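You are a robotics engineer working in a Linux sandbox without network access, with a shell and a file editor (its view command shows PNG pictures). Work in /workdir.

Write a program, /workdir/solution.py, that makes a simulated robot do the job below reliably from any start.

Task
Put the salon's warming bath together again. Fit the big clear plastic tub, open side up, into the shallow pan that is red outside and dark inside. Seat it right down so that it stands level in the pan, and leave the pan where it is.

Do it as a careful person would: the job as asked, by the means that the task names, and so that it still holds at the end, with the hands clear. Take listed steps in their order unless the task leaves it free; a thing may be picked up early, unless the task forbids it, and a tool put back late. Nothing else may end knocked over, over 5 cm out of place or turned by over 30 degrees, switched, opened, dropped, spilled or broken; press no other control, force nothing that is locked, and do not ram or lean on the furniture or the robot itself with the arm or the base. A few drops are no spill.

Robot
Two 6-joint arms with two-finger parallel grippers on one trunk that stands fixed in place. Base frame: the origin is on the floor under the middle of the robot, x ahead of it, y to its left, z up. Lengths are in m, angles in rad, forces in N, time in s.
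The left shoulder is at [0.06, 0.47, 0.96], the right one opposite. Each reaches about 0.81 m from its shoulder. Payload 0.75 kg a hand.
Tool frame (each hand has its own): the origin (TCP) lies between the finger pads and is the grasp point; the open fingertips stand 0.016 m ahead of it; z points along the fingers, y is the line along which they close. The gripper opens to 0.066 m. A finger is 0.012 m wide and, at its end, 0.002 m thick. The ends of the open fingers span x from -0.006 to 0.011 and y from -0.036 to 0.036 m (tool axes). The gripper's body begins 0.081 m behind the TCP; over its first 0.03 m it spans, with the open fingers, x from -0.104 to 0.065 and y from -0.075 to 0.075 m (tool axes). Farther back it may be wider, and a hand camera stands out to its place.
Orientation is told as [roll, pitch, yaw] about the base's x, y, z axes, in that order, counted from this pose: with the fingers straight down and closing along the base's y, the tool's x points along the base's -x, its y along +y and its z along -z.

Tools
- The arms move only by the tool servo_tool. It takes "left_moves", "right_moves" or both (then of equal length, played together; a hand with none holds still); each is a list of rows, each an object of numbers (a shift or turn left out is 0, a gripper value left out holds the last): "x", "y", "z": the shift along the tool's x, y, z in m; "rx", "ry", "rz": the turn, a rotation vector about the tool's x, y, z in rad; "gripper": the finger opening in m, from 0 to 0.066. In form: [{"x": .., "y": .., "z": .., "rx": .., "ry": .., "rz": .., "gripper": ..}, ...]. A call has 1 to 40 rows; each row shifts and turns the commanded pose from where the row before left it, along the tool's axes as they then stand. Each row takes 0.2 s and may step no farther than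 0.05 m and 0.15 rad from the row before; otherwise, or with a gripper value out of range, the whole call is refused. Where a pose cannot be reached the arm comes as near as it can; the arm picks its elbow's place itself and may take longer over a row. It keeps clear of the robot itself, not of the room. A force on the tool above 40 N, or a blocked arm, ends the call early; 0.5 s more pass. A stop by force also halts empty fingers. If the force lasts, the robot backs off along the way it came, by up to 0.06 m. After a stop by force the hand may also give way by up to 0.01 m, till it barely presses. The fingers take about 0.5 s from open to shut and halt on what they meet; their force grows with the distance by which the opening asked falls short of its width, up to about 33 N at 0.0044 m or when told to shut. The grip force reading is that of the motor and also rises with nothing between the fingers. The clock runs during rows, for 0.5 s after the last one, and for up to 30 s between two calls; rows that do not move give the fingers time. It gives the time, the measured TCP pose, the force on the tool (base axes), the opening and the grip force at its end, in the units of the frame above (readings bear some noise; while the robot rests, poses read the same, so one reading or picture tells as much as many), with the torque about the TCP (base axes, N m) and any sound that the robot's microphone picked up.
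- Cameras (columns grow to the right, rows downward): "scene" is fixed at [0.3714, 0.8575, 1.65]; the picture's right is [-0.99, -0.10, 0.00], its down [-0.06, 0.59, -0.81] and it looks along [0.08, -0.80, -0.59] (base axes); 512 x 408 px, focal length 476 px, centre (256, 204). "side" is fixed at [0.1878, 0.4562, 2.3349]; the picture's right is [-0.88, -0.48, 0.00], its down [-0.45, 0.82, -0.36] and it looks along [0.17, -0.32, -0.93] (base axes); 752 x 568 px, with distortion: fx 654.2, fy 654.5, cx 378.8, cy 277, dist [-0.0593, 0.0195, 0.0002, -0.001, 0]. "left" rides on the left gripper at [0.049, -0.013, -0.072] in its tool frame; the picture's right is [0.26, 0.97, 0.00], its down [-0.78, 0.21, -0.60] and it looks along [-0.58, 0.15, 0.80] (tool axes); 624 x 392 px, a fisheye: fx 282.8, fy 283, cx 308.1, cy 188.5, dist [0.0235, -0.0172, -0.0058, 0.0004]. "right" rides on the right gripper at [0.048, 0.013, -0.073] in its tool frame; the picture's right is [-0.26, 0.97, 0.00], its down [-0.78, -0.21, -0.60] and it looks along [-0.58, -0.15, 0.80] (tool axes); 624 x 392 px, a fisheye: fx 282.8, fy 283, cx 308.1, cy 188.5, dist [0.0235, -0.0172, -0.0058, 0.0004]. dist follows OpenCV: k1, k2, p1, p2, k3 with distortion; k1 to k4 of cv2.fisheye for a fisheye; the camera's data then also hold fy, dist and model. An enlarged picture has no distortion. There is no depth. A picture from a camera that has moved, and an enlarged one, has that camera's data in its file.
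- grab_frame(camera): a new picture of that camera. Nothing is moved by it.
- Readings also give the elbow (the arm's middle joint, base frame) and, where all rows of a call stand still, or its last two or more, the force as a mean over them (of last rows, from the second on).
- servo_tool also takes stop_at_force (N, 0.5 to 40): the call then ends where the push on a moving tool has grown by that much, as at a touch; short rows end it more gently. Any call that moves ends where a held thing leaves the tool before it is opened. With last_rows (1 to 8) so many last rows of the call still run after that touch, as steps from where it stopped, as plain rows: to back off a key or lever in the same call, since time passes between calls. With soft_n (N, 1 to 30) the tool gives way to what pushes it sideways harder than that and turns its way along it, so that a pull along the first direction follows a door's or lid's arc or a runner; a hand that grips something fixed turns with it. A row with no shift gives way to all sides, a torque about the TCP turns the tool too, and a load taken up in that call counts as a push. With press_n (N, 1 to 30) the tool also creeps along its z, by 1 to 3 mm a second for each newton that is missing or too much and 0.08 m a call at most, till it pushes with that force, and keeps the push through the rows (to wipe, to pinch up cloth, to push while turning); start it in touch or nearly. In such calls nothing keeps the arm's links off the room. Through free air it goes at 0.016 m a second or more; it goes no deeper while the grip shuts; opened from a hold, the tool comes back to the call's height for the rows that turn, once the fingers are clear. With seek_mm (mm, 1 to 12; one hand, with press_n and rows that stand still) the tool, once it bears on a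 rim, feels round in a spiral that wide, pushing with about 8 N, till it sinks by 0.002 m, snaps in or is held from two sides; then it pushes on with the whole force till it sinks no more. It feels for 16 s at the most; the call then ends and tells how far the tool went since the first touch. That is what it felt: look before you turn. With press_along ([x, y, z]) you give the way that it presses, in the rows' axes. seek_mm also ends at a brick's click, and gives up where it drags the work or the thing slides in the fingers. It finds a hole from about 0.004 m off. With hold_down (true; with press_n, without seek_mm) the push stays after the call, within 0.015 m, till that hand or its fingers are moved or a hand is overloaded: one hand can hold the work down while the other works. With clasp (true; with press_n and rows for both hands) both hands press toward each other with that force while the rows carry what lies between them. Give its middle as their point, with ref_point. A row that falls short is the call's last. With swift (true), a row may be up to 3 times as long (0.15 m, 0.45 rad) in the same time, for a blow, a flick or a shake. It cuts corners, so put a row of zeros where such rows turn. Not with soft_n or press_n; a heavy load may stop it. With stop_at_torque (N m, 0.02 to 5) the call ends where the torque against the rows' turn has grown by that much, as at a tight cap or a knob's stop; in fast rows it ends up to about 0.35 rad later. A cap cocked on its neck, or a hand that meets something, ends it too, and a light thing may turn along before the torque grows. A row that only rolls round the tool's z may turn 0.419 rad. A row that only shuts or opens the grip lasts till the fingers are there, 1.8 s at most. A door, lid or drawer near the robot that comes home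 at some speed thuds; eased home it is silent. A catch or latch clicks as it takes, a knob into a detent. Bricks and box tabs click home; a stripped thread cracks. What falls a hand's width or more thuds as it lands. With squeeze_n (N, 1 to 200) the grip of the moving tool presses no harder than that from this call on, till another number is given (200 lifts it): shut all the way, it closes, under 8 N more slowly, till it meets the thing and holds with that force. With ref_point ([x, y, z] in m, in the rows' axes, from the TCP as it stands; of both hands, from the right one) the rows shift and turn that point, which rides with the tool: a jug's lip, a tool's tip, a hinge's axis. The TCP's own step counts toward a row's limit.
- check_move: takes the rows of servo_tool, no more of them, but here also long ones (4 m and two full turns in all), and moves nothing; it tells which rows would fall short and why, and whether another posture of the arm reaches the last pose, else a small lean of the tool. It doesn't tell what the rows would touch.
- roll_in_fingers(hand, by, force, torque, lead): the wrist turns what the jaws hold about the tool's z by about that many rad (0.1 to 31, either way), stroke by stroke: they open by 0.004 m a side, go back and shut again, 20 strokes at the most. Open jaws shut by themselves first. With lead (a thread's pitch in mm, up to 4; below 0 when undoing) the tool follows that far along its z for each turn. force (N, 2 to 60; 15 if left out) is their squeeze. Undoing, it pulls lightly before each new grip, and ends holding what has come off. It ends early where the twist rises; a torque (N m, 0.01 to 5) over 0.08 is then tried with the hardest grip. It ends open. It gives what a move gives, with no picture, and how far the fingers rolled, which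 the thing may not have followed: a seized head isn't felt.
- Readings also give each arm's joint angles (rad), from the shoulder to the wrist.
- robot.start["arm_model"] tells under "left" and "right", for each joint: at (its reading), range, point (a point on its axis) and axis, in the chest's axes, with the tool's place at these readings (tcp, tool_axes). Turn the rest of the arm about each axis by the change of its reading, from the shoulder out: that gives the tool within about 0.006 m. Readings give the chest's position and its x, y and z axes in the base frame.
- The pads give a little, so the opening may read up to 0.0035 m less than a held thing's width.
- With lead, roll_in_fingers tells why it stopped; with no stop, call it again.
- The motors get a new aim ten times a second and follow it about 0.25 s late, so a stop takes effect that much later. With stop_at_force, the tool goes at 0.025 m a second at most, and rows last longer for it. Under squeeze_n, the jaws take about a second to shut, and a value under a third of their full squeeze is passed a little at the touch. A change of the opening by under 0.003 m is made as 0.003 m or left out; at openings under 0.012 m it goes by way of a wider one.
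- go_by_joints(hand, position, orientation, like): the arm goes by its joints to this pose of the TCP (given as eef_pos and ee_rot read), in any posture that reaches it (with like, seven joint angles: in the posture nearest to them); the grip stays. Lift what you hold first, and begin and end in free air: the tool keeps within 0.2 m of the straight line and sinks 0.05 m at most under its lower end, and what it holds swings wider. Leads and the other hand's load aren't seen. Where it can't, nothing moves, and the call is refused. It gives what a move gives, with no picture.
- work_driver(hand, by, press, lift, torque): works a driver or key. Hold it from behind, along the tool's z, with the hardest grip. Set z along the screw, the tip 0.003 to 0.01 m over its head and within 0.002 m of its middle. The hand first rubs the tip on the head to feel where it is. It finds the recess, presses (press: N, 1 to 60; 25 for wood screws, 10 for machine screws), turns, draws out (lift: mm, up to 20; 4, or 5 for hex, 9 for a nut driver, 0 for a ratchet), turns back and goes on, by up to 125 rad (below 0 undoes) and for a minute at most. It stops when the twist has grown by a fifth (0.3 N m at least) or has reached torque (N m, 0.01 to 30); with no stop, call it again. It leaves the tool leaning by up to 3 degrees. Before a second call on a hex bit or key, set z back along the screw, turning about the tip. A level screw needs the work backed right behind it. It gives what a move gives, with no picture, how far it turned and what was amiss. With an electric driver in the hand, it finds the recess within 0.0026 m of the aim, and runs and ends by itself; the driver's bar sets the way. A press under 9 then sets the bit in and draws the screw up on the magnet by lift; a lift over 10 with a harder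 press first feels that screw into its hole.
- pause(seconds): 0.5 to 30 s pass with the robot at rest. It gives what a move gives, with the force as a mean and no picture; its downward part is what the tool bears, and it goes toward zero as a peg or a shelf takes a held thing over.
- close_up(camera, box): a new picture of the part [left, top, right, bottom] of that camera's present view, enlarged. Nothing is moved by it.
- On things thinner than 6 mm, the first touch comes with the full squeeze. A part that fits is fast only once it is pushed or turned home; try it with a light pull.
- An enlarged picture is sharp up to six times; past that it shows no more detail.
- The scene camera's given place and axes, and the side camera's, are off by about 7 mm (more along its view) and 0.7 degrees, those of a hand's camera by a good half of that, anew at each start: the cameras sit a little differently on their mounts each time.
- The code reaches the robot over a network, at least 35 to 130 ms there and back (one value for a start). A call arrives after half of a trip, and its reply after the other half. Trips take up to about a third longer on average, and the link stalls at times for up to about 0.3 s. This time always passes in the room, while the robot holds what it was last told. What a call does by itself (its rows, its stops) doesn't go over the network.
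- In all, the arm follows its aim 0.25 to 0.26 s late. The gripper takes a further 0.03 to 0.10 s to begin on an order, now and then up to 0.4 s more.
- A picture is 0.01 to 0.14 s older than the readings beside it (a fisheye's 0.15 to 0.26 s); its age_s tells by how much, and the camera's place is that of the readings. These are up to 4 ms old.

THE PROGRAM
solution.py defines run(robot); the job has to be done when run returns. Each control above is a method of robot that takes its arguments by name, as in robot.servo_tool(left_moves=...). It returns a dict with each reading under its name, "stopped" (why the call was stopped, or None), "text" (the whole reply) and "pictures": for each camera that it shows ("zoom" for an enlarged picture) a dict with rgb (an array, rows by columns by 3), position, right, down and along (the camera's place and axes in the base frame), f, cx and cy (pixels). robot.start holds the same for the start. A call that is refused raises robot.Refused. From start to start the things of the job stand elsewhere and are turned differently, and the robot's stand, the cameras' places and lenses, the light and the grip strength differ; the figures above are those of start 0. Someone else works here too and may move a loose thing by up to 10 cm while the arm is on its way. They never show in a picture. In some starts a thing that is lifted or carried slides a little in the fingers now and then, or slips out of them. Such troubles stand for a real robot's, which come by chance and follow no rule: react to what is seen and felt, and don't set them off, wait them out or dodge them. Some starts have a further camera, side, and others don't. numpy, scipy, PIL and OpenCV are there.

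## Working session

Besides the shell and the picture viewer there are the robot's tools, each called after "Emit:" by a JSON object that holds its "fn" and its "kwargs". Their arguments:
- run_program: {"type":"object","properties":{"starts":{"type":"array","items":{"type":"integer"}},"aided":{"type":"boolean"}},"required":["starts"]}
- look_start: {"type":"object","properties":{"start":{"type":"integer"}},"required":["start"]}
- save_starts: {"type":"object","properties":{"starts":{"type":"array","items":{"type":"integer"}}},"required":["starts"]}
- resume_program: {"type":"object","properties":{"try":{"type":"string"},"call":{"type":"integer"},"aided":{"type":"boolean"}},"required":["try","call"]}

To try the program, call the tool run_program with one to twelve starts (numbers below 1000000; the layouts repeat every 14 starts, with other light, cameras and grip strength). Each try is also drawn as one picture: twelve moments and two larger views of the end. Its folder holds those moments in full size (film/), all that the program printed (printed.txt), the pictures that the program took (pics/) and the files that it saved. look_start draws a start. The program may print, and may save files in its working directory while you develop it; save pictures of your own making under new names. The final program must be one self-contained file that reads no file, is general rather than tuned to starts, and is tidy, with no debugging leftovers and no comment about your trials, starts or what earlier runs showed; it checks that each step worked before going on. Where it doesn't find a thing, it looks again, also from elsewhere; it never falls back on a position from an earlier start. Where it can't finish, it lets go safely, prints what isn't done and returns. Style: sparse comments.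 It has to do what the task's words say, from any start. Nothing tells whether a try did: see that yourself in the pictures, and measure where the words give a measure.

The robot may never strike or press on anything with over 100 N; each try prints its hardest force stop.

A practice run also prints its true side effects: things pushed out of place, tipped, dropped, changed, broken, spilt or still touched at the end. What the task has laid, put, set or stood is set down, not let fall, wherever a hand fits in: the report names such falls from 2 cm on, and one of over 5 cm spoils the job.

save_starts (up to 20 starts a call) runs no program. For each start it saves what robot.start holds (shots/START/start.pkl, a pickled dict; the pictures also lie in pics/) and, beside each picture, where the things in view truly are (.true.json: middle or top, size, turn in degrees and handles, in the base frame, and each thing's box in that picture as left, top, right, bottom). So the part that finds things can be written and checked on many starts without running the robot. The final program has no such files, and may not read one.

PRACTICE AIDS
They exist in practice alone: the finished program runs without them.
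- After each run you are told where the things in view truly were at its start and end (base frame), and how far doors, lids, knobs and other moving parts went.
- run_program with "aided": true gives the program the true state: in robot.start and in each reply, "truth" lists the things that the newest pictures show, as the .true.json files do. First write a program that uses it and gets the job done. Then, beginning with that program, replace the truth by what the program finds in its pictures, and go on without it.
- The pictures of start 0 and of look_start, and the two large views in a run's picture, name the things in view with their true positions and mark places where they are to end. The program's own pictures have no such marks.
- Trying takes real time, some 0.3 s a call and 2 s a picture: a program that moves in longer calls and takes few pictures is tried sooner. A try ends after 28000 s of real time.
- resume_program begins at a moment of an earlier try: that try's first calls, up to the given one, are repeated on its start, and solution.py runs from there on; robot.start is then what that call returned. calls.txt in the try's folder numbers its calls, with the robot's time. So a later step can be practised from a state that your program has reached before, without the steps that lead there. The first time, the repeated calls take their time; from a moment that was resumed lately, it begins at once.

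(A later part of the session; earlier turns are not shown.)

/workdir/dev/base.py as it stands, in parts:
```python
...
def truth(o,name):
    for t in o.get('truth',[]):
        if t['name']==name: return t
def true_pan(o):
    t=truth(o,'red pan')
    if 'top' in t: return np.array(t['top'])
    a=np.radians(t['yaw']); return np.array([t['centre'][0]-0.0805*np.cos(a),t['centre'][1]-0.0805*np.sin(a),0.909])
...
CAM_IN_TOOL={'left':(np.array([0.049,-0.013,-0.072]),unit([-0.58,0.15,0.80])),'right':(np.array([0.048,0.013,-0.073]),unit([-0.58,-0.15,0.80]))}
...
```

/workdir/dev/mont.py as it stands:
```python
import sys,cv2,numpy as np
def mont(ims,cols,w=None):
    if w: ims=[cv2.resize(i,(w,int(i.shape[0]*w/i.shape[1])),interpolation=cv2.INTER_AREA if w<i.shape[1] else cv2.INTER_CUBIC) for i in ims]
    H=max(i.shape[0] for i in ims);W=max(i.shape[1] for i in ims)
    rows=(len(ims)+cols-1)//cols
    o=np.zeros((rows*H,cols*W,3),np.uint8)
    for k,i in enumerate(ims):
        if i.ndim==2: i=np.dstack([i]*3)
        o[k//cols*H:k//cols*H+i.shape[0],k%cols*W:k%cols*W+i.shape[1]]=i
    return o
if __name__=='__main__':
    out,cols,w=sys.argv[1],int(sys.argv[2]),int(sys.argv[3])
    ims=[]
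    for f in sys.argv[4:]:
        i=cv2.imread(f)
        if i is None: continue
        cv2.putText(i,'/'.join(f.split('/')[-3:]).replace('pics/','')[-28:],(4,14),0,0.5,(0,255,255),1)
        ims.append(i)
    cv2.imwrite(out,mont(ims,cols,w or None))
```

```bash
cd /workdir; cat > dev/vis.py <<'E'
import numpy as np, cv2
from scipy.spatial.transform import Rotation as Rot
from scipy import ndimage as ndi
UP=np.array([0,0,1.])
COUNTER=0.905
TUB_HEIGHT, TUB_RIM, TUB_MOUTH, TUB_FOOT = 0.123, 0.1225, 0.110, 0.078
PAN_RIM, PAN_HEIGHT, PAN_FLOOR = 0.116, 0.050, 0.004
def unit(v):
    v=np.asarray(v,float); return v/np.linalg.norm(v,axis=-1,keepdims=True)
def flat(v): return np.array([v[0],v[1],0.])
def turn(v): return cv2.Rodrigues(np.asarray(v,float))[0]
def turn_of(R): return Rot.from_matrix(R).as_rotvec()
def blur(a,s): return cv2.GaussianBlur(a,(0,0),s)

class View:
    def __init__(self, pic):
        self.pic = pic
        self.eye = np.array(pic['position'], float)
        self.axes = np.array([pic['right'], pic['down'], pic['along']], float)
        rgb = pic['rgb'].astype(np.float32)
        self.size = rgb.shape[1::-1]
        soft = blur(rgb, 0.8)
        grey = soft.mean(2)
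        self.white = max(float(np.percentile(grey, 85)), 30.0)
        self.rgb = rgb / self.white
        self.grey = grey / self.white

    def pixels(self, points):
        pic = self.pic
        x, y, z = np.moveaxis((points - self.eye) @ self.axes.T, -1, 0)
        if pic.get('model') == 'fisheye':
            r = np.hypot(x, y) + 1e-9
            t = np.minimum(np.arctan2(r, z), 1.5)
            s = t * np.polyval([*pic['dist'][::-1], 1], t * t) / r
            a, b = x * s, y * s
        else:
            a, b = np.clip([x, y] / np.maximum(z, 1e-3), -3, 3)
            if pic.get('dist') is not None:
                k1, k2, p1, p2, k3 = pic['dist']
                r2 = np.minimum(a * a + b * b, 1.5)
                s = 1 + r2 * (k1 + r2 * (k2 + r2 * k3))
                a, b = (a * s + 2 * p1 * a * b + p2 * (r2 + 2 * a * a),
                        b * s + 2 * p2 * a * b + p1 * (r2 + 2 * b * b))
        return np.stack([pic['cx'] + pic['f'] * a - 0.5, pic['cy'] + pic.get('fy', pic['f']) * b - 0.5], -1)

    def sample(self, image, px):
        return cv2.remap(image, px.astype(np.float32), None, cv2.INTER_LINEAR, borderValue=0)

CELL=0.003
class Plan:
    """A square grid seen from above."""
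    def __init__(self, lo, hi, cell=CELL):
        self.cell=cell
        self.x, self.y = np.meshgrid(np.arange(lo[0], hi[0], cell), np.arange(lo[1], hi[1], cell))
    def of(self, view, z, image=None):
        px = view.pixels(np.dstack([self.x, self.y, np.full_like(self.x, z)]))
        return view.sample(view.rgb if image is None else image, px)
    def best(self, score):
        i = np.unravel_index(np.argmax(score), score.shape)
        return np.array([self.x[i], self.y[i]]), float(score[i])

def tint(rgb): return np.log((rgb[..., 2] + 0.04) / ((rgb[..., 0] + rgb[..., 1]) / 2 + 0.04))
def redness(rgb): return np.log((rgb[..., 0] + 0.06) / (rgb[..., 1] + 0.06))

def ring_kernel(radius, width, cell=CELL):
    n = int((radius + 3 * width) / cell)
    x, y = np.meshgrid(*[np.arange(-n, n + 1) * cell] * 2)
    r = np.hypot(x, y) + 1e-9
    k = np.exp(-0.5 * ((r - radius) / width) ** 2)
    return [np.float32(k / k.sum() * a) for a in (1, x / r, y / r)]
def corr(a,k): return cv2.filter2D(np.float32(a),-1,k,borderType=cv2.BORDER_CONSTANT)

def ring_score(field, valid, scale, radius):
    gy, gx = np.gradient(field)
    g=np.hypot(gx,gy)
    w = valid / (g + scale)
    k, kx, ky = ring_kernel(radius, 0.003)
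    return -(corr(gx * w, kx) + corr(gy * w, ky))

def tub_map(view, plan, floor):
    rgb = plan.of(view, floor + TUB_HEIGHT, blur(view.rgb,0.8))
    rgb = blur(rgb,1.2)
    t=tint(rgb)
    valid = cv2.erode(np.float32((rgb.mean(2) > 0.4)&(np.abs(redness(rgb))<0.3)), np.ones((5, 5)))
    return ring_score(t, valid, 0.003, TUB_RIM)

def pan_map(view, plan, floor):
    rgb = plan.of(view, floor + PAN_HEIGHT)
    red = blur(redness(rgb), 0.8)
    line = np.tanh(np.maximum(red - cv2.morphologyEx(red, cv2.MORPH_OPEN, np.ones((7, 7))) - 0.03, 0) / 0.1)
    line = cv2.dilate(line,np.ones((3,3)))
    grey = rgb.mean(2)
    dark = (grey < 0.6) & (grey > 0.02) & (red<0.25)
    return corr(line, ring_kernel(PAN_RIM, 0.002)[0]) * corr(dark, ring_kernel(0.07, 0.02)[0])
E
cat > dev/t1.py <<'E'
import sys,glob,pickle,json,os,time; sys.path.insert(0,'dev')
from vis import *
from base import true_pan
def second(plan,s,p,r=0.06):
    s=np.where(np.hypot(plan.x-p[0],plan.y-p[1])>r,s,-1); return plan.best(s)
plan=Plan((0.05,-1.15),(1.1,1.15))
for n in sorted(int(a) for a in os.listdir('shots')):
    s=pickle.load(open(f'shots/{n}/start.pkl','rb')); th={}
    for f in glob.glob(f'shots/{n}/pics/*.true.json'):
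        for t in json.load(open(f))['things']:
            if t['name'] not in th or 'top' in t: th[t['name']]=t
    tub=np.array(th['clear plastic tub']['centre'][:2]); pan=true_pan({'truth':list(th.values())})[:2]
    msg=f'{n:3d}'
    for fn,tr,cams in((tub_map,tub,('scene','side','left')),(pan_map,pan,('scene','side'))):
        for c in cams:
            if n%14==1 and c=='left': c='right'
            t0=time.time(); m=fn(View(s['pictures'][c]),plan,COUNTER); p,v=plan.best(m); p2,v2=second(plan,m,p)
            e=np.clip((p-tr)*1000,-999,999)
            msg+=f' | {e[0]:4.0f} {e[1]:4.0f} {v:.2f} {v2:.2f}'
        msg+=' |'
    print(msg)
print(time.time()-t0)
E
python3 dev/t1.py
```

```text
  0 |  -16    2 0.47 0.31 |    8  -10 0.48 0.32 |   -4   11 0.33 0.30 | |  -27   14 0.77 0.14 |   12  -13 0.77 0.19 |
  1 |  -47  305 0.27 0.24 |  -14   -4 0.58 0.31 |  328 -352 0.29 0.26 | |  -21   -5 0.61 0.21 |  -12   -2 0.80 0.14 |
  2 |    5   13 0.40 0.23 |  -10   -8 0.46 0.22 |    5    1 0.28 0.27 | |    0   20 0.81 0.24 |  -12   -7 0.79 0.11 |
  3 |   10   -0 0.31 0.29 |   -5   -0 0.43 0.30 |  -26   -3 0.38 0.33 | |   14   -1 0.80 0.17 |   -7    5 0.85 0.23 |
  5 |  411  495 0.35 0.31 |   -9   -0 0.49 0.34 |  -12   -6 0.41 0.27 | |    6  -19 0.88 0.16 |   -9    5 0.85 0.24 |
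  6 |   -2   -6 0.53 0.29 |    1    9 0.38 0.31 |  -14   -9 0.30 0.28 | |   -6    3 0.87 0.12 |   -3   12 0.82 0.30 |
  7 |    1   11 0.40 0.36 |   -2    2 0.48 0.23 |   -5   -7 0.44 0.32 | |   -6   15 0.81 0.14 |   -6   -0 0.79 0.10 |
  8 |   11 -999 0.33 0.30 |   -4   -4 0.48 0.29 |    5   11 0.33 0.33 | |   -9   33 0.86 0.24 |   -3   -0 0.85 0.14 |
  9 |  433  492 0.33 0.30 |    1    3 0.50 0.25 |    4   -6 0.38 0.34 | |    9  -18 0.83 0.12 |    0    3 0.83 0.30 |
 10 |    8   -4 0.51 0.30 |   -4   -1 0.51 0.26 |  -10  -13 0.50 0.33 | |   15   -9 0.68 0.19 |   -3    3 0.81 0.21 |
 11 |   59 -999 0.34 0.31 |    5   -7 0.42 0.29 |  -13    5 0.47 0.35 | |   18  -15 0.59 0.19 |    9   -0 0.75 0.17 |
 12 |  446 -168 0.37 0.36 |    5   -0 0.58 0.30 |  -10   -0 0.44 0.33 | |  -15   -5 0.86 0.14 |    3    4 0.78 0.19 |
 13 |    9   12 0.56 0.29 |    0   -6 0.47 0.30 |   -3   -0 0.35 0.32 | |    8   16 0.75 0.14 |   -1   -5 0.81 0.09 |
 14 |   -4   11 0.53 0.34 |   -1   -1 0.48 0.22 |    8    8 0.27 0.27 | |   -3   23 0.82 0.19 |    0    2 0.81 0.19 |
 15 |  316 -364 0.39 0.29 |    7   -4 0.47 0.26 |  337 -346 0.31 0.24 | |    4   -2 0.83 0.13 |    1   -2 0.77 0.17 |
 16 |    5  -11 0.38 0.36 |   20    4 0.40 0.25 |    2   -5 0.32 0.30 | |   12  -19 0.63 0.18 |   18    5 0.74 0.26 |
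 17 |   -8    9 0.33 0.29 |   -5   -3 0.48 0.24 |  -14   -6 0.44 0.34 | |  -19   11 0.78 0.26 |  -10    2 0.84 0.15 |
 18 |  391  617 0.45 0.43 |   -2   -4 0.45 0.27 |    1  -10 0.37 0.35 | |    9   -0 0.81 0.16 |   -3   -3 0.81 0.15 |
 19 |  159 -147 0.35 0.35 |    3   -6 0.56 0.30 |  -21   -0 0.43 0.33 | |   -9    8 0.78 0.19 |    6   -7 0.78 0.18 |
 20 |   -5    6 0.43 0.34 |    7    9 0.42 0.25 |  -17   -9 0.40 0.34 | |   -6    3 0.73 0.21 |    6   12 0.84 0.16 |
 21 |   -2   23 0.39 0.30 |   -2    5 0.57 0.29 |  -11   -1 0.42 0.36 | |  -12   27 0.77 0.28 |    3    6 0.77 0.18 |
 22 |   -1  -10 0.40 0.31 |   11    5 0.38 0.29 |  575 -121 0.29 0.26 | |    3   -6 0.86 0.12 |   15   -0 0.76 0.32 |
 23 |    1   15 0.34 0.33 |   -8    3 0.46 0.33 |  529 -129 0.38 0.37 | |    6   15 0.78 0.18 |  -15    9 0.81 0.21 |
 24 |   -1   -7 0.47 0.32 |    8   -7 0.48 0.22 |   -4  -19 0.42 0.30 | |   -6   -9 0.76 0.24 |    6   -0 0.81 0.13 |
 25 |    2 -999 0.36 0.33 |    2    5 0.41 0.27 |   -7   -7 0.36 0.32 | |   -9   24 0.69 0.16 |    0    6 0.73 0.18 |
 26 |    8   18 0.65 0.29 |   -1    3 0.38 0.31 |  -10   -3 0.43 0.29 | |    3   31 0.74 0.19 |   -6    1 0.87 0.16 |
 27 |  -18  -24 0.32 0.32 |    6    9 0.49 0.26 |    3    6 0.34 0.25 | |   -4  -14 0.83 0.10 |    5   16 0.80 0.20 |
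 28 |  -13   20 0.39 0.36 |   -1   -4 0.51 0.23 |  491   53 0.30 0.28 | |  -21   26 0.79 0.18 |   -6   -1 0.82 0.21 |
 29 |  133  -88 0.30 0.25 |    7    2 0.38 0.28 |   -5   -1 0.40 0.28 | |   -5  -14 0.56 0.11 |   10    7 0.77 0.20 |
 32 |    8   -3 0.46 0.28 |   -7  -12 0.56 0.30 |  524 -222 0.33 0.30 | |   12   -3 0.73 0.33 |  -12   -6 0.81 0.18 |
 43 |  229 -409 0.32 0.27 |   -2   -4 0.42 0.25 |  481 -133 0.34 0.31 | |  -12    7 0.57 0.20 |    0    4 0.79 0.28 |
0.2018747329711914
```

```bash
cd /workdir; cat >> dev/vis.py <<'E'

SEG = 6
def frame(axis):
    a = unit(np.cross([0, 1., 0], axis))
    return np.stack([a, np.cross(axis, a), axis], 1)
def circle(radius, z, n):
    a = np.linspace(0, 2 * np.pi, n * SEG, endpoint=False).reshape(n, SEG)
    return np.stack([radius * np.cos(a), radius * np.sin(a), z + 0 * a], -1)

class Pose:
    """Middle of a round thing's foot and its axis."""
    def __init__(self, foot, axis=UP):
        self.foot, self.axis = np.array(foot, float), unit(axis)
    def world(self, local): return local @ frame(self.axis).T + self.foot
    def local(self, points): return (points - self.foot) @ frame(self.axis)
    def moved(self, change, pivot):
        R = turn([change[3], change[4], 0])
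        return Pose(R @ (self.foot + change[:3] - pivot) + pivot, R @ self.axis)
    @property
    def tilt(self): return np.arccos(min(self.axis[2], 1.0))

WALL_LOW, WALL_TOP = (0.079, 0.008), (0.1105, 0.118)
def tub_outline(eye):
    """Short pieces of edge in the tub's own frame, each with a point on its hazier side."""
    n = 36
    out = circle(1, 0, n)
    slope = (WALL_TOP[0] - WALL_LOW[0]) / (WALL_TOP[1] - WALL_LOW[1])
    limit = (WALL_LOW[0] + slope * (eye[2] - WALL_LOW[1]))
    outside = out.mean(1) @ eye > limit
    near = out.mean(1) @ eye > TUB_RIM
    rim = circle(TUB_RIM, TUB_HEIGHT - 0.001, n)
    rim[near, :, 2] -= 0.002
    parts = [(rim, rim - 0.01 * out)]
    mouth = circle(TUB_MOUTH, TUB_HEIGHT, n)[outside]
    parts.append((mouth, mouth + 0.01 * out[outside]))
    foot = circle(TUB_FOOT, 0.003, n)[outside]
    parts.append((foot, foot + [0, 0, 0.01] - 0.01 * out[outside]))
    if abs(limit) < 0.97*np.hypot(eye[0], eye[1]):
        for s in (-1, 1):
            a = np.arctan2(eye[1], eye[0]) + s * np.arccos(limit / np.hypot(eye[0], eye[1]))
            z = np.linspace(0.012, 0.096, 4 * SEG).reshape(4, SEG, 1)
            d = np.array([np.cos(a), np.sin(a), 0])
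            side = (WALL_LOW[0] + slope * (z - WALL_LOW[1])) * d + z * UP
            parts.append((side, side - 0.01 * d))
    return [np.concatenate(p) for p in zip(*parts)]

def pan_outline(eye):
    return circle(PAN_RIM, PAN_HEIGHT, 36), circle(PAN_RIM + 0.01, PAN_HEIGHT, 36)

def crest(step, scale, width):
    step = np.maximum(step, 0)
    return np.tanh(step / scale) * (step / (ndi.maximum_filter1d(step, 2 * width + 1, 1) + 1e-6)) ** 2

def sides(strip, width):
    mean = ndi.uniform_filter1d(strip, width, 1, mode='nearest')
    return np.roll(mean, width // 2, 1), np.roll(mean, -(width // 2), 1)

def haze_edge(strip):
    bare, hazy = sides(strip, 7)
    a, b = bare.mean(2), hazy.mean(2)
    bluer = tint(hazy) - tint(bare)
    light = crest(bluer, 0.025, 7) * (a > 0.35) * np.exp(-(bluer / 0.16) ** 4 - (np.log((b+0.02) / (a+0.02)) / 0.25) ** 4)
    bare, hazy = sides(strip, 3)
    a, b = bare.mean(2), hazy.mean(2)
    dark = crest(b - a, 0.06, 3) * (a > 0.02) * np.clip((0.6 - a) / 0.15, 0, 1) * np.exp(-((b - a) / 0.35) ** 4)
    return np.maximum(light, dark * DARK)
DARK=1.0

def red_edge(strip):
    grey, red = sides(strip, 3)
    return crest(redness(red) - redness(grey), 0.08, 3) * (grey.mean(2) < 0.8) * (redness(grey) < 0.35)

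def evidence(view, pose, outline, edge, reach, hidden=None):
    local, hint = outline(pose.local(view.eye))
    points = pose.world(local)
    px = view.pixels(points)
    seen = ((px > 2) & (px < np.array(view.size) - 3)).all((1, 2))
    if hidden: seen &= ~hidden(view.eye, points.mean(1))
    if seen.sum() < 3: return None
    local, points, px = local[seen], points[seen], px[seen]
    normal = unit(np.gradient(px, axis=1)[..., ::-1] * [1, -1] + 1e-9)
    normal *= np.sign(((view.pixels(pose.world(hint[seen])) - px) * normal).sum((1, 2)))[:, None, None]
    span = np.linalg.norm(points.mean(1) - view.eye, axis=1)
    pitch = np.maximum(view.pic['f'] * 0.001 / span, 0.6)
    n = int(reach / 0.001) + 10
    grid = px[:, :, None] + (normal * pitch[:, None, None])[:, :, None] * np.arange(-n, n + 1)[:, None]
    length = np.linalg.norm(px[:, -1] - px[:, 0], axis=1)
    rgb = view.soft(np.median(length) / SEG / 2.5)
    strip = view.sample(rgb, grid.reshape(-1, 2 * n + 1, 2)).reshape(len(px), SEG, -1, 3).mean(1)
    response = edge(strip)
    response[:, :7] = response[:, -7:] = 0
    return local.mean(1)*0+local[:, SEG//2], normal[:, SEG // 2] / pitch[:, None], response

def _soft(self,s):
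    return blur(self.rgb,float(np.clip(s,0.5,1.5)))
View.soft=_soft

def fit(views, start, outline, edge, spread, pivot=None, reach=0.03, hidden=None, rounds=3):
    """Best pose near start, and per view the strength of the outline there."""
    rng = np.random.default_rng(0)
    spread = np.array(spread, float)
    pivot = start.foot if pivot is None else pivot
    change = np.zeros(5)
    for reach in np.geomspace(reach, 0.008, rounds):
        pose = start.moved(change, pivot)
        slopes, responses, owner = [], [], []
        for i, view in enumerate(views):
            found = evidence(view, pose, outline, edge, reach, hidden)
            if found is None: continue
            local, normal, response = found
            px = view.pixels(pose.world(local))
            slopes.append(np.stack([((view.pixels(start.moved(change + d, pivot).world(local)) - px) * normal).sum(1) / 1e-4 for d in np.eye(5) * 1e-4], 1))
            responses.append(response); owner += [i] * len(local)
        if not slopes: return start, np.zeros(len(views)), np.zeros(len(views))
        J, response, owner = np.vstack(slopes), np.vstack(responses), np.array(owner)
        rows, mid = np.arange(len(J)), response.shape[1] // 2
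        def at(table, steps):
            u = np.clip(steps @ J.T + mid, 0, 2 * mid - 1e-3)
            i = u.astype(int)
            return table[rows, i] * (1 - (u - i)) + table[rows, i + 1] * (u - i)
        elite = np.zeros((1, 5))
        for width in np.geomspace(reach * 500, 0.4, 9):
            cov = np.linalg.inv(J.T @ J / len(J) / width ** 2 + np.diag(spread ** -2.0))
            steps = elite[rng.integers(len(elite), size=900)] + rng.standard_normal((900, 5)) @ np.linalg.cholesky(cov).T
            steps = np.vstack([elite, steps])
            table = ndi.gaussian_filter1d(response, max(width / 5, 0.8), 1)
            value = 2 * at(table, steps).sum(1) - 0.5 * (((change + steps) / spread) ** 2).sum(1)
            elite = steps[np.argsort(-value)[:25]]
        change = change + elite[0]
    hit = at(ndi.maximum_filter1d(response, 3, 1), elite[:1])[0]
    return start.moved(change, pivot), np.bincount(owner, hit, len(views)), np.bincount(owner, minlength=len(views))

def draw(view, pose, outline, im=None, col=(0,255,0)):
    im = view.pic['rgb'][..., ::-1].copy() if im is None else im
    for p in view.pixels(pose.world(outline(pose.local(view.eye))[0]))[:, ::3].reshape(-1, 2):
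        cv2.circle(im, (int(p[0] * 16), int(p[1] * 16)), 14, col, -1, cv2.LINE_AA, 4)
    return im
E
cat > dev/t2.py <<'E'
import sys,glob,pickle,json,os,time; sys.path.insert(0,'dev')
from vis import *
import vis
from base import true_pan, truth, rot_of
from mont import mont
np.set_printoptions(suppress=True,linewidth=200)
ims=[]
for d in sorted(glob.glob('runs/006*')):
    L=pickle.load(open(d+'/log.pkl','rb'))
    for t,o in L:
        if t[1:4]=='pre':
            name={'L':'left','R':'right'}[t[0]]; tr=truth(o,'clear plastic tub')
            if not tr: continue
            v=View(o['pictures'][name]); c=np.array(tr['centre']); c[2]=COUNTER; tcp=np.array(o[name+'_eef_pos'])
            t0=time.time()
            p,h,n=fit([v],Pose(c+[0.01,0.01,0]),tub_outline,haze_edge,[0.03,0.03,0.005,0.06,0.06],pivot=tcp,reach=0.04)
            g=unit(flat(tcp-c))*0.117
            e=p.world(g+[0,0,TUB_HEIGHT])-(c+g+[0,0,TUB_HEIGHT])
            print(d[-7:],t,'rim err',(e*1000).round(),'axis',np.degrees(p.axis[:2]).round(1),h.round(1),n,round(time.time()-t0,2))
            if t.endswith('pre'): ims.append(draw(v,p,tub_outline)[:260,60:570])
cv2.imwrite('view/a.png',mont(ims,3))
E
python3 dev/t2.py
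```

```text
Traceback (most recent call last):
  File "/workdir/dev/t2.py", line 14, in <module>
    v=View(o['pictures'][name]); c=np.array(tr['centre']); c[2]=COUNTER; tcp=np.array(o[name+'_eef_pos'])
                                                                                      ~^^^^^^^^^^^^^^^^^
KeyError: 'left_eef_pos'
```

View /workdir/view/a.png

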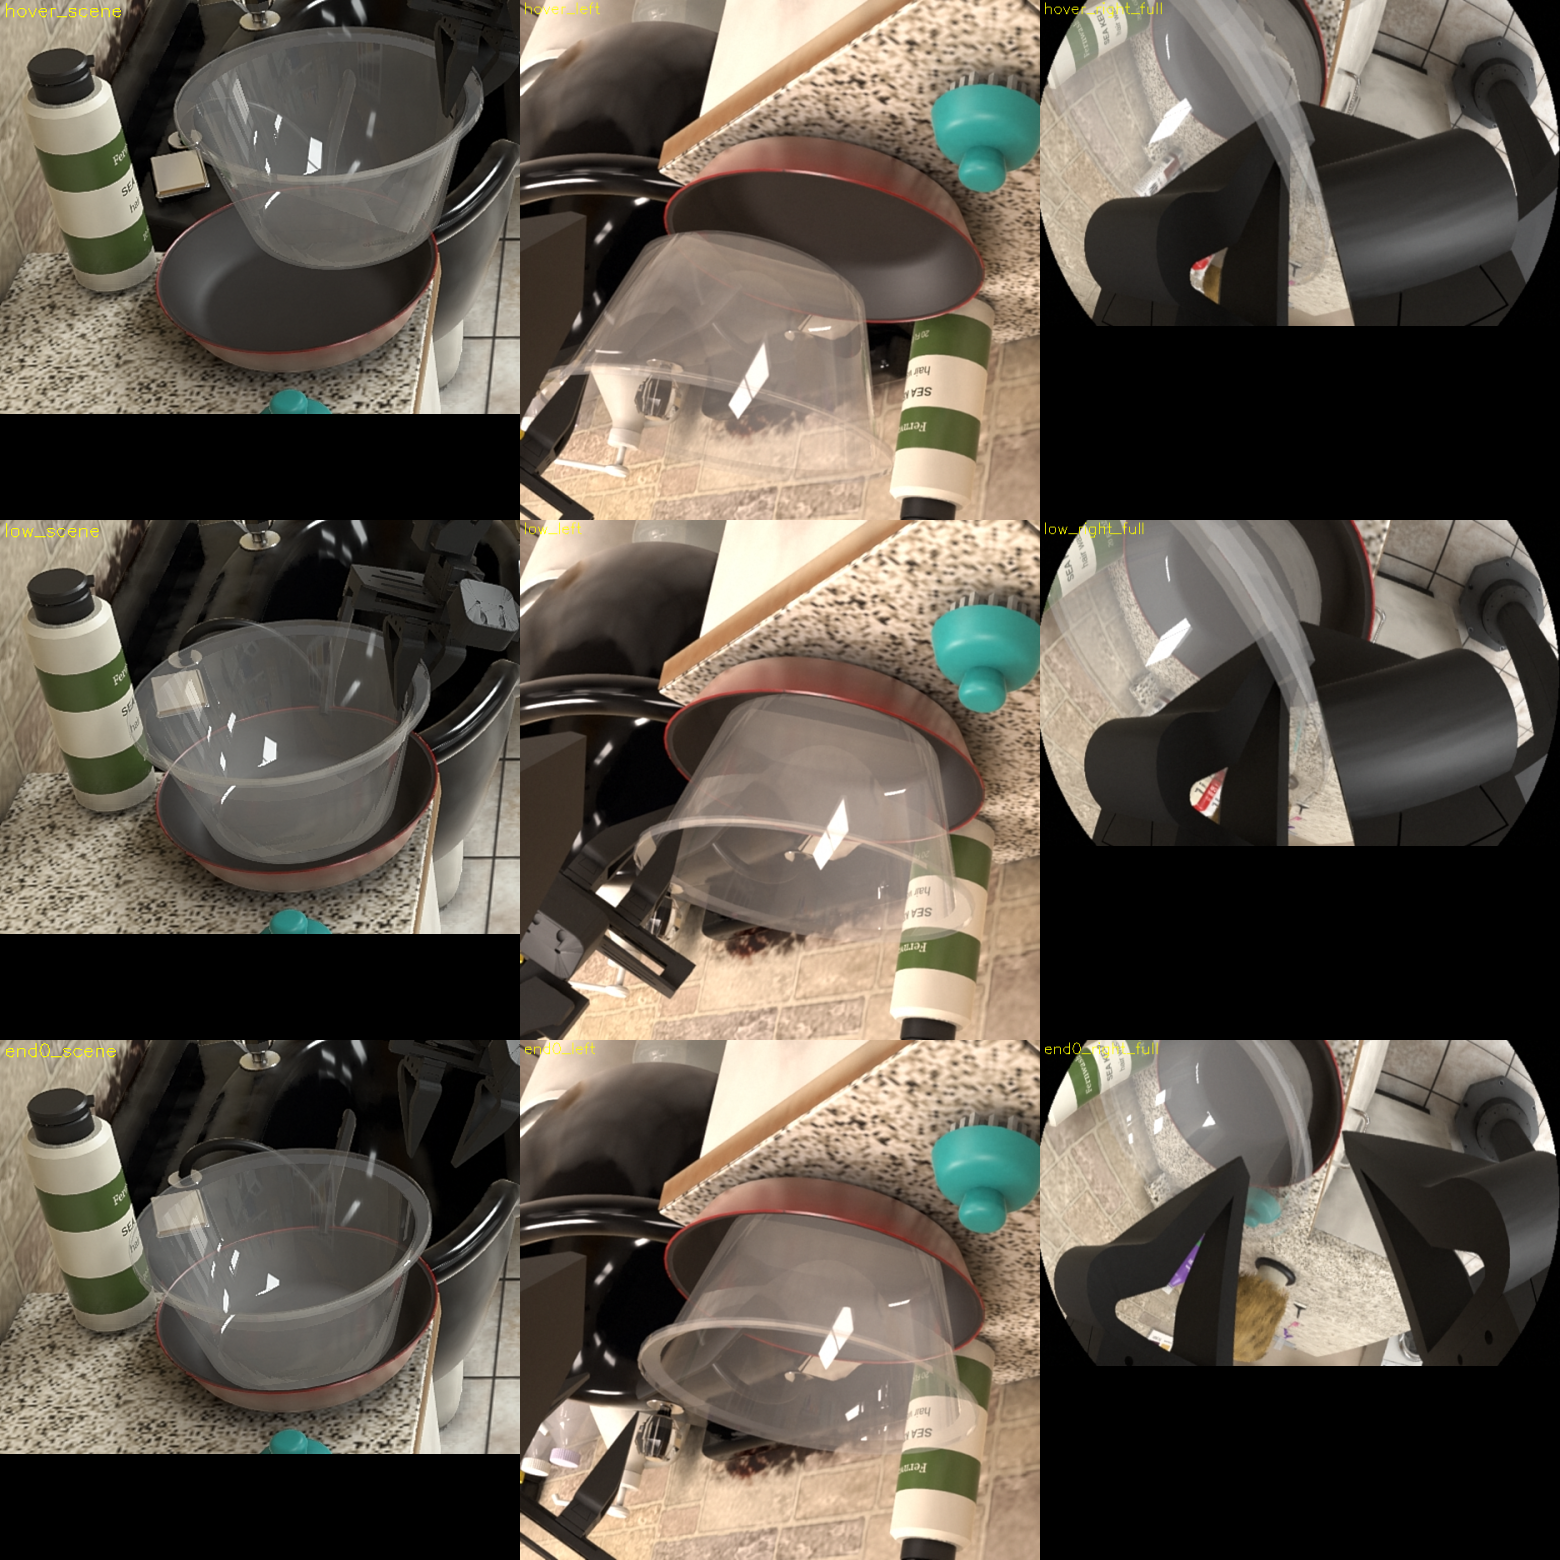

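```bash
cd /workdir; cat >> dev/base.py <<'E'
def tool_of(pic,name):
    s=1 if name=='left' else -1
    M=np.array([[0.26*s,0.97,0],[-0.78,0.21*s,-0.6],[-0.58,0.15*s,0.8]])
    R=Rot.from_matrix(np.array([pic['right'],pic['down'],pic['along']]).T@M).as_matrix()
    return pic['position']-R@CAM_IN_TOOL[name][0],R
E
sed -i "s/tcp=np.array(o\[name+'_eef_pos'\])/tcp=tool_of(v.pic,name)[0]/; s/import true_pan, truth, rot_of/import true_pan, truth, rot_of, tool_of/" dev/t2.py; rm view/a.png; python3 dev/t2.py
```

```text
start12 Lpre0 rim err [-7.  6. -3.] axis [1.  2.3] [23.8] [42] 0.08
start12 Lpre rim err [-4.  5. -5.] axis [0.2 1. ] [21.1] [42] 0.09
start12 Rpre0 rim err [-4. -9.  3.] axis [ 2.1 -1. ] [24.7] [42] 0.08
start12 Rpre rim err [-0. -8.  0.] axis [ 0.7 -0.4] [21.9] [40] 0.08
start15 Rpre0 rim err [-8.  3.  3.] axis [-1.  -3.7] [23.] [46] 0.07
start15 Rpre rim err [-31.  32.   0.] axis [-3.5  1.3] [15.2] [35] 0.07
start16 Lpre0 rim err [-2. 14. -5.] axis [-2.7 -1.8] [19.6] [37] 0.19
start16 Lpre rim err [-4.  4. -5.] axis [-2.8 -2.1] [24.] [41] 0.19
start16 Rpre0 rim err [-10.   8.  -3.] axis [ 0.8 -3.9] [26.6] [70] 0.2
start16 Rpre rim err [-10.   8.   1.] axis [ 0.3 -4. ] [25.5] [70] 0.11
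start18 Lpre0 rim err [ 0.  0. -3.] axis [-2.7  2. ] [28.] [45] 0.09
start18 Lpre rim err [ 0.  2. -3.] axis [-2.   3.2] [24.7] [43] 0.08
start18 Rpre0 rim err [ -2. -13.  -1.] axis [ 2.2 -2.2] [24.1] [40] 0.09
start18 Rpre rim err [ -1. -14.  -0.] axis [ 2.3 -2.4] [24.7] [41] 0.09
start25 Lpre0 rim err [ 2.  4. -3.] axis [-2.3  0.7] [25.3] [43] 0.1
start25 Lpre rim err [ 2.  4. -2.] axis [-1.7  1.5] [23.9] [43] 0.08
start25 Rpre0 rim err [ 1.  4. -8.] axis [-2.4 -1.1] [24.6] [44] 0.09
start25 Rpre rim err [-2.  5. -8.] axis [-2.7 -0.8] [27.1] [48] 0.09
_start3 Lpre0 rim err [ 4.  9. -3.] axis [-2.1  3.1] [22.2] [41] 0.19
_start3 Lpre rim err [ 4. 10. -3.] axis [-1.9  3.9] [23.] [42] 0.11
_start3 Rpre0 rim err [-11.  -5.   6.] axis [ 2.7 -3.3] [26.7] [49] 0.09
_start3 Rpre rim err [-7. -5.  1.] axis [ 0.8 -3.6] [23.5] [44] 0.09
```

View /workdir/view/a.png

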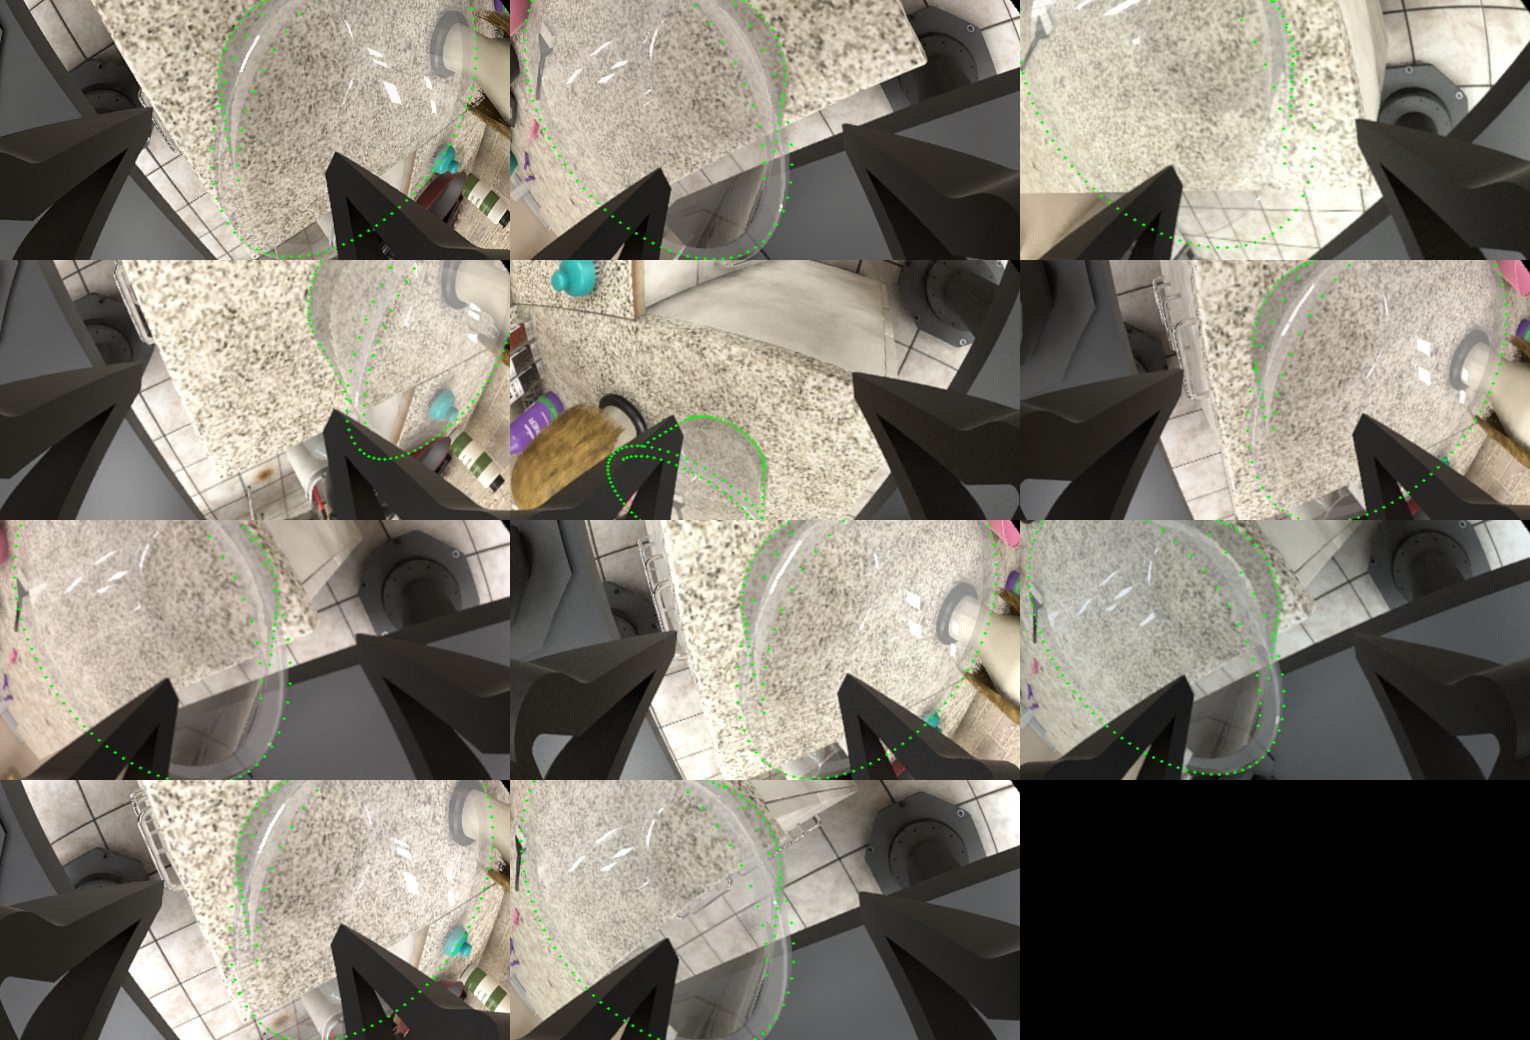

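```bash
cd /workdir; cat >> dev/vis.py <<'E'

def anchored(view, pan, spread, reach=0.03):
    """The view with its camera moved so that the pan's rim shows just where the pan is taken to be."""
    seen, hit, n = fit([view], pan, pan_outline, red_edge, spread, reach=reach)
    R = turn(np.cross(seen.axis, pan.axis))
    top = lambda p: p.foot + PAN_HEIGHT * p.axis
    view.eye = R @ (view.eye - top(seen)) + top(pan)
    view.axes = view.axes @ R.T
    return seen, hit[0], n[0]

def behind_pan(pan):
    def hidden(eye, points):
        top = pan.foot[2] + PAN_HEIGHT
        cross = points + (eye - points) * ((top - points[:, 2]) / (eye[2] - points[:, 2]))[:, None]
        return (points[:, 2] < top) & (np.linalg.norm((cross - pan.foot)[:, :2], axis=1) > PAN_RIM - 0.002)
    return hidden
E
cat > dev/t3.py <<'E'
import sys,glob,pickle,json,os,time; sys.path.insert(0,'dev')
from vis import *
import vis
from base import true_pan, truth, rot_of, tool_of
from mont import mont
np.set_printoptions(suppress=True,linewidth=200)
def cases():
    for d in sorted(glob.glob('runs/006*')):
        if '16' in d[-2:]: continue
        L=pickle.load(open(d+'/log.pkl','rb')); G={}
        for t,o in L:
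            k=t.split('_')[0]
            if k in('hover','low','end0','end1','end2') and (not t.endswith('_full') or 'right' in t):
                G.setdefault(k,{})[t.split('_')[1]]=o
        for k,g in G.items():
            T={'truth':sum([o['truth'] for o in g.values()],[])}
            tub=truth(T,'clear plastic tub'); pan=true_pan({'truth':sorted(T['truth'],key=lambda t:'top' not in t)}); pan[2]=COUNTER
            yield d[-7:],k,{c:list(o['pictures'].values())[0] for c,o in g.items()},tub,pan
if __name__=='__main__':
  L=pickle.load(open('runs/006_start15/log.pkl','rb'))
  print([(t,truth(o,'clear plastic tub')['centre']) for t,o in L if 'pre' in t])
  ims=[]
  for d,k,pics,tub,pan in cases():
    pan=Pose(pan); V={}; msg=''
    for c,p in pics.items():
        v=View(p); s,h,n=anchored(v,pan,[0.02,0.02,0.02,0.06,0.06] if c in('left','right') else [0.02,0.02,0.012,0.012,0.012],0.04); V[c]=v
        msg+=f' {c[:2]} {h:.0f}/{n}'
        if k=='hover': print('    ',c,((s.foot-pan.foot)*1000).round(),np.degrees(s.axis[:2]).round(1))
    c=np.array(tub['centre']); st=Pose(c-[0.005,-0.005,0.0615])
    out=''
    for cams in (list(V),['scene','left','right'],['scene','left'],['right']):
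        p,h,n=fit([V[c_] for c_ in cams],st,tub_outline,haze_edge,[0.015,0.015,0.01,0.1,0.1],pivot=c,hidden=behind_pan(pan))
        out+=f' | {((p.world(np.array([0,0,0.0615]))-c)*1000).round()} {np.degrees(p.tilt):.0f}'
        if cams==list(V):
            out+=' '+' '.join(f'{a:.0f}/{b}' for a,b in zip(h,n))
            if k=='low' and d[-2:] in('t3','18'):
                ims+=[cv2.resize(draw(v,pan,pan_outline,draw(v,p,tub_outline),(255,255,0)),None,fx=(f:=480/v.size[0]),fy=f,interpolation=cv2.INTER_AREA) for v in V.values()]
    print(d,k,msg,'tilt',tub['tilt'],out)
  cv2.imwrite('view/a.png',mont(ims,4))
E
python3 dev/t3.py
```

```text
[('Rpre0', [0.43, -0.171, 0.966]), ('Rpre', [0.458, -0.226, 0.967])]
     scene [-18. -10.   8.] [0.  0.1]
     side [1. 7. 4.] [0.4 0. ]
     left [-22.   1.   8.] [1.5 1. ]
     right [-9.  4. -8.] [ 1.8 -0.7]
start12 hover  sc 21/36 si 30/36 le 29/36 ri 11/26 tilt 4  | [0. 1. 5.] 6 29/66 32/60 31/74 20/44 | [ 1. -0.  6.] 5 | [ 2. -0.  5.] 5 | [ 0. -2.  7.] 5
start12 low  sc 23/36 si 26/36 le 27/36 ri 10/26 tilt 4  | [-0. -0.  6.] 5 34/66 31/60 36/74 18/42 | [-0. -1.  7.] 4 | [-0. -1.  7.] 4 | [-0. -1.  7.] 5
start12 end0  sc 22/36 si 29/36 le 28/36 ri 16/28 tilt 0  | [0. 1. 6.] 1 36/66 38/62 31/59 29/51 | [0. 0. 6.] 1 | [0. 1. 6.] 1 | [ 0. -1.  6.] 1
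start12 end1  sc 23/36 si 30/36 le 27/36 ri 15/28 tilt 0  | [1. 0. 5.] 1 37/66 37/62 28/60 29/50 | [ 0. -0.  6.] 2 | [2. 1. 4.] 2 | [-1. -1.  7.] 2
start12 end2  sc 20/36 si 30/36 le 26/36 ri 20/36 tilt 0  | [0. 1. 5.] 1 34/66 40/62 28/60 35/62 | [-0. -0.  6.] 1 | [-0. -0.  6.] 1 | [1. 0. 5.] 1
     scene [-0. -2.  6.] [-0.  -0.1]
     side [ 2.  3. 18.] [-0.   0.6]
     left [-13.  23. -12.] [ 1.4 -1.2]
     right [ 4. 10.  1.] [-1.3 -3.1]
start15 hover  sc 25/36 si 27/36 le 30/36 ri 9/23 tilt 13  | [-1.  1.  7.] 12 32/72 21/36 31/74 11/35 | [-1. -0.  7.] 13 | [-1.  0.  7.] 13 | [-0.  2.  1.] 10
start15 low  sc 24/36 si 26/36 le 27/36 ri 8/23 tilt 13  | [-1.  1.  8.] 12 32/72 24/36 29/74 15/36 | [-2.  1. 10.] 14 | [1. 2. 5.] 6 | [1. 2. 4.] 13
start15 end0  sc 25/36 si 28/36 le 27/36 ri 13/25 tilt 0  | [1. 1. 6.] 1 38/68 25/36 29/59 23/44 | [-0.  1.  7.] 1 | [1. 1. 6.] 1 | [0. 0. 4.] 4
start15 end1  sc 24/36 si 24/36 le 28/36 ri 14/27 tilt 0  | [0. 1. 6.] 1 35/68 20/36 30/59 25/51 | [0. 1. 7.] 1 | [0. 1. 6.] 1 | [0. 2. 3.] 4
start15 end2  sc 26/36 si 25/36 le 28/36 ri 13/25 tilt 0  | [-0.  0.  7.] 1 37/68 21/36 30/59 23/44 | [-1.  1.  7.] 1 | [-1.  0.  7.] 1 | [-2. -1.  4.] 4
     scene [-1. -9. 16.] [-0.3 -0.1]
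     side [-9. -1. 17.] [-0.   0.2]
     left [ 5.  5. 17.] [-0.6  1. ]
     right [-11.  -5.  -5.] [ 1.8 -2. ]
start18 hover  sc 18/36 si 26/36 le 29/36 ri 10/25 tilt 7  | [-0. -1.  5.] 8 30/66 22/36 30/76 16/39 | [-1. -2.  6.] 7 | [-1. -2.  6.] 8 | [-6. -1. 17.] 2
start18 low  sc 21/36 si 27/36 le 27/36 ri 10/26 tilt 7  | [-0. -0.  6.] 7 27/66 20/36 39/74 17/42 | [-1. -1.  7.] 7 | [ 1. -1.  6.] 7 | [ 1. -0.  2.] 9
start18 end0  sc 17/36 si 27/36 le 28/36 ri 14/27 tilt 0  | [-1. -0.  7.] 1 34/68 26/54 31/61 26/46 | [-0. -0.  7.] 1 | [-1. -0.  7.] 1 | [-1. -2.  7.] 1
start18 end1  sc 17/36 si 28/36 le 27/36 ri 12/27 tilt 0  | [-1.  1.  7.] 1 27/63 26/52 31/61 25/45 | [-0.  0.  7.] 1 | [ 0. -0.  7.] 1 | [-1. -1.  9.] 1
start18 end2  sc 17/36 si 30/36 le 29/36 ri 17/32 tilt 0  | [-2.  0.  6.] 1 27/68 24/54 34/64 32/55 | [-1. -1.  7.] 1 | [-1. -1.  6.] 1 | [-2. -1.  8.] 1
     scene [-12.  28.   0.] [-0.3 -0.7]
     side [-2.  8. 16.] [-0.2 -0.4]
     left [12. 14. -1.] [1.  0.4]
     right [ 4. -3. -5.] [-1.   2.3]
start25 hover  sc 28/36 si 22/36 le 29/36 ri 11/24 tilt 5  | [-2.  2.  7.] 6 37/76 14/36 35/76 15/42 | [ 0. -2.  5.] 7 | [-1. -1.  6.] 6 | [-3.  4.  4.] 6
start25 low  sc 26/36 si 17/36 le 27/36 ri 9/24 tilt 4  | [-2.  1.  7.] 4 39/76 15/36 42/74 15/42 | [-2.  1.  8.] 4 | [-2. -0.  7.] 4 | [-2.  8. -2.] 7
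start25 end0  sc 28/36 si 20/36 le 28/36 ri 13/25 tilt 0  | [-1.  0.  7.] 1 29/63 17/36 28/59 25/43 | [-1.  0.  7.] 1 | [-0.  0.  4.] 2 | [ 0. -0.  6.] 2
start25 end1  sc 28/36 si 23/36 le 28/36 ri 14/27 tilt 0  | [-1.  0.  7.] 1 32/68 15/36 32/64 22/44 | [-1. -1.  7.] 1 | [-1. -1.  7.] 2 | [-1. -0.  6.] 2
start25 end2  sc 27/36 si 24/36 le 28/36 ri 13/27 tilt 0  | [-1.  1.  7.] 1 30/65 16/36 30/61 27/45 | [-2.  0.  7.] 1 | [-2.  3.  8.] 1 | [-1. -0.  7.] 2
     scene [9. 9. 9.] [-0.2 -0.2]
     side [-10.   7.   5.] [-0.  -0.1]
     left [18. 17. 13.] [1.5 2.1]
     right [-11.   4.   3.] [ 0.5 -1.8]
_start3 hover  sc 29/36 si 20/36 le 29/36 ri 10/27 tilt 7  | [-1. -0.  6.] 7 36/72 27/60 26/67 15/41 | [-0. -2.  5.] 7 | [-2.  2.  9.] 8 | [ 1. -3.  2.] 9
_start3 low  sc 29/36 si 21/36 le 28/36 ri 9/27 tilt 6  | [-1. -0.  7.] 7 33/70 28/62 34/74 16/40 | [-1. -1.  6.] 7 | [-2.  0.  9.] 6 | [ 0. -0.  3.] 8
_start3 end0  sc 29/36 si 21/36 le 27/36 ri 16/30 tilt 0  | [-1. -1.  7.] 1 39/72 32/64 28/62 26/49 | [-0. -1.  7.] 1 | [ 1. -2.  4.] 2 | [0. 0. 3.] 3
_start3 end1  sc 29/36 si 21/36 le 28/36 ri 15/30 tilt 0  | [-1.  0.  7.] 1 41/72 31/64 30/60 25/49 | [-1. -1.  7.] 1 | [0. 1. 5.] 2 | [ 1. -1.  2.] 4
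_start3 end2  sc 29/36 si 23/36 le 28/36 ri 21/36 tilt 0  | [-1.  0.  7.] 1 40/70 31/64 30/59 34/62 | [-1.  0.  7.] 1 | [-1.  1.  5.] 2 | [-0.  1.  6.] 2
```

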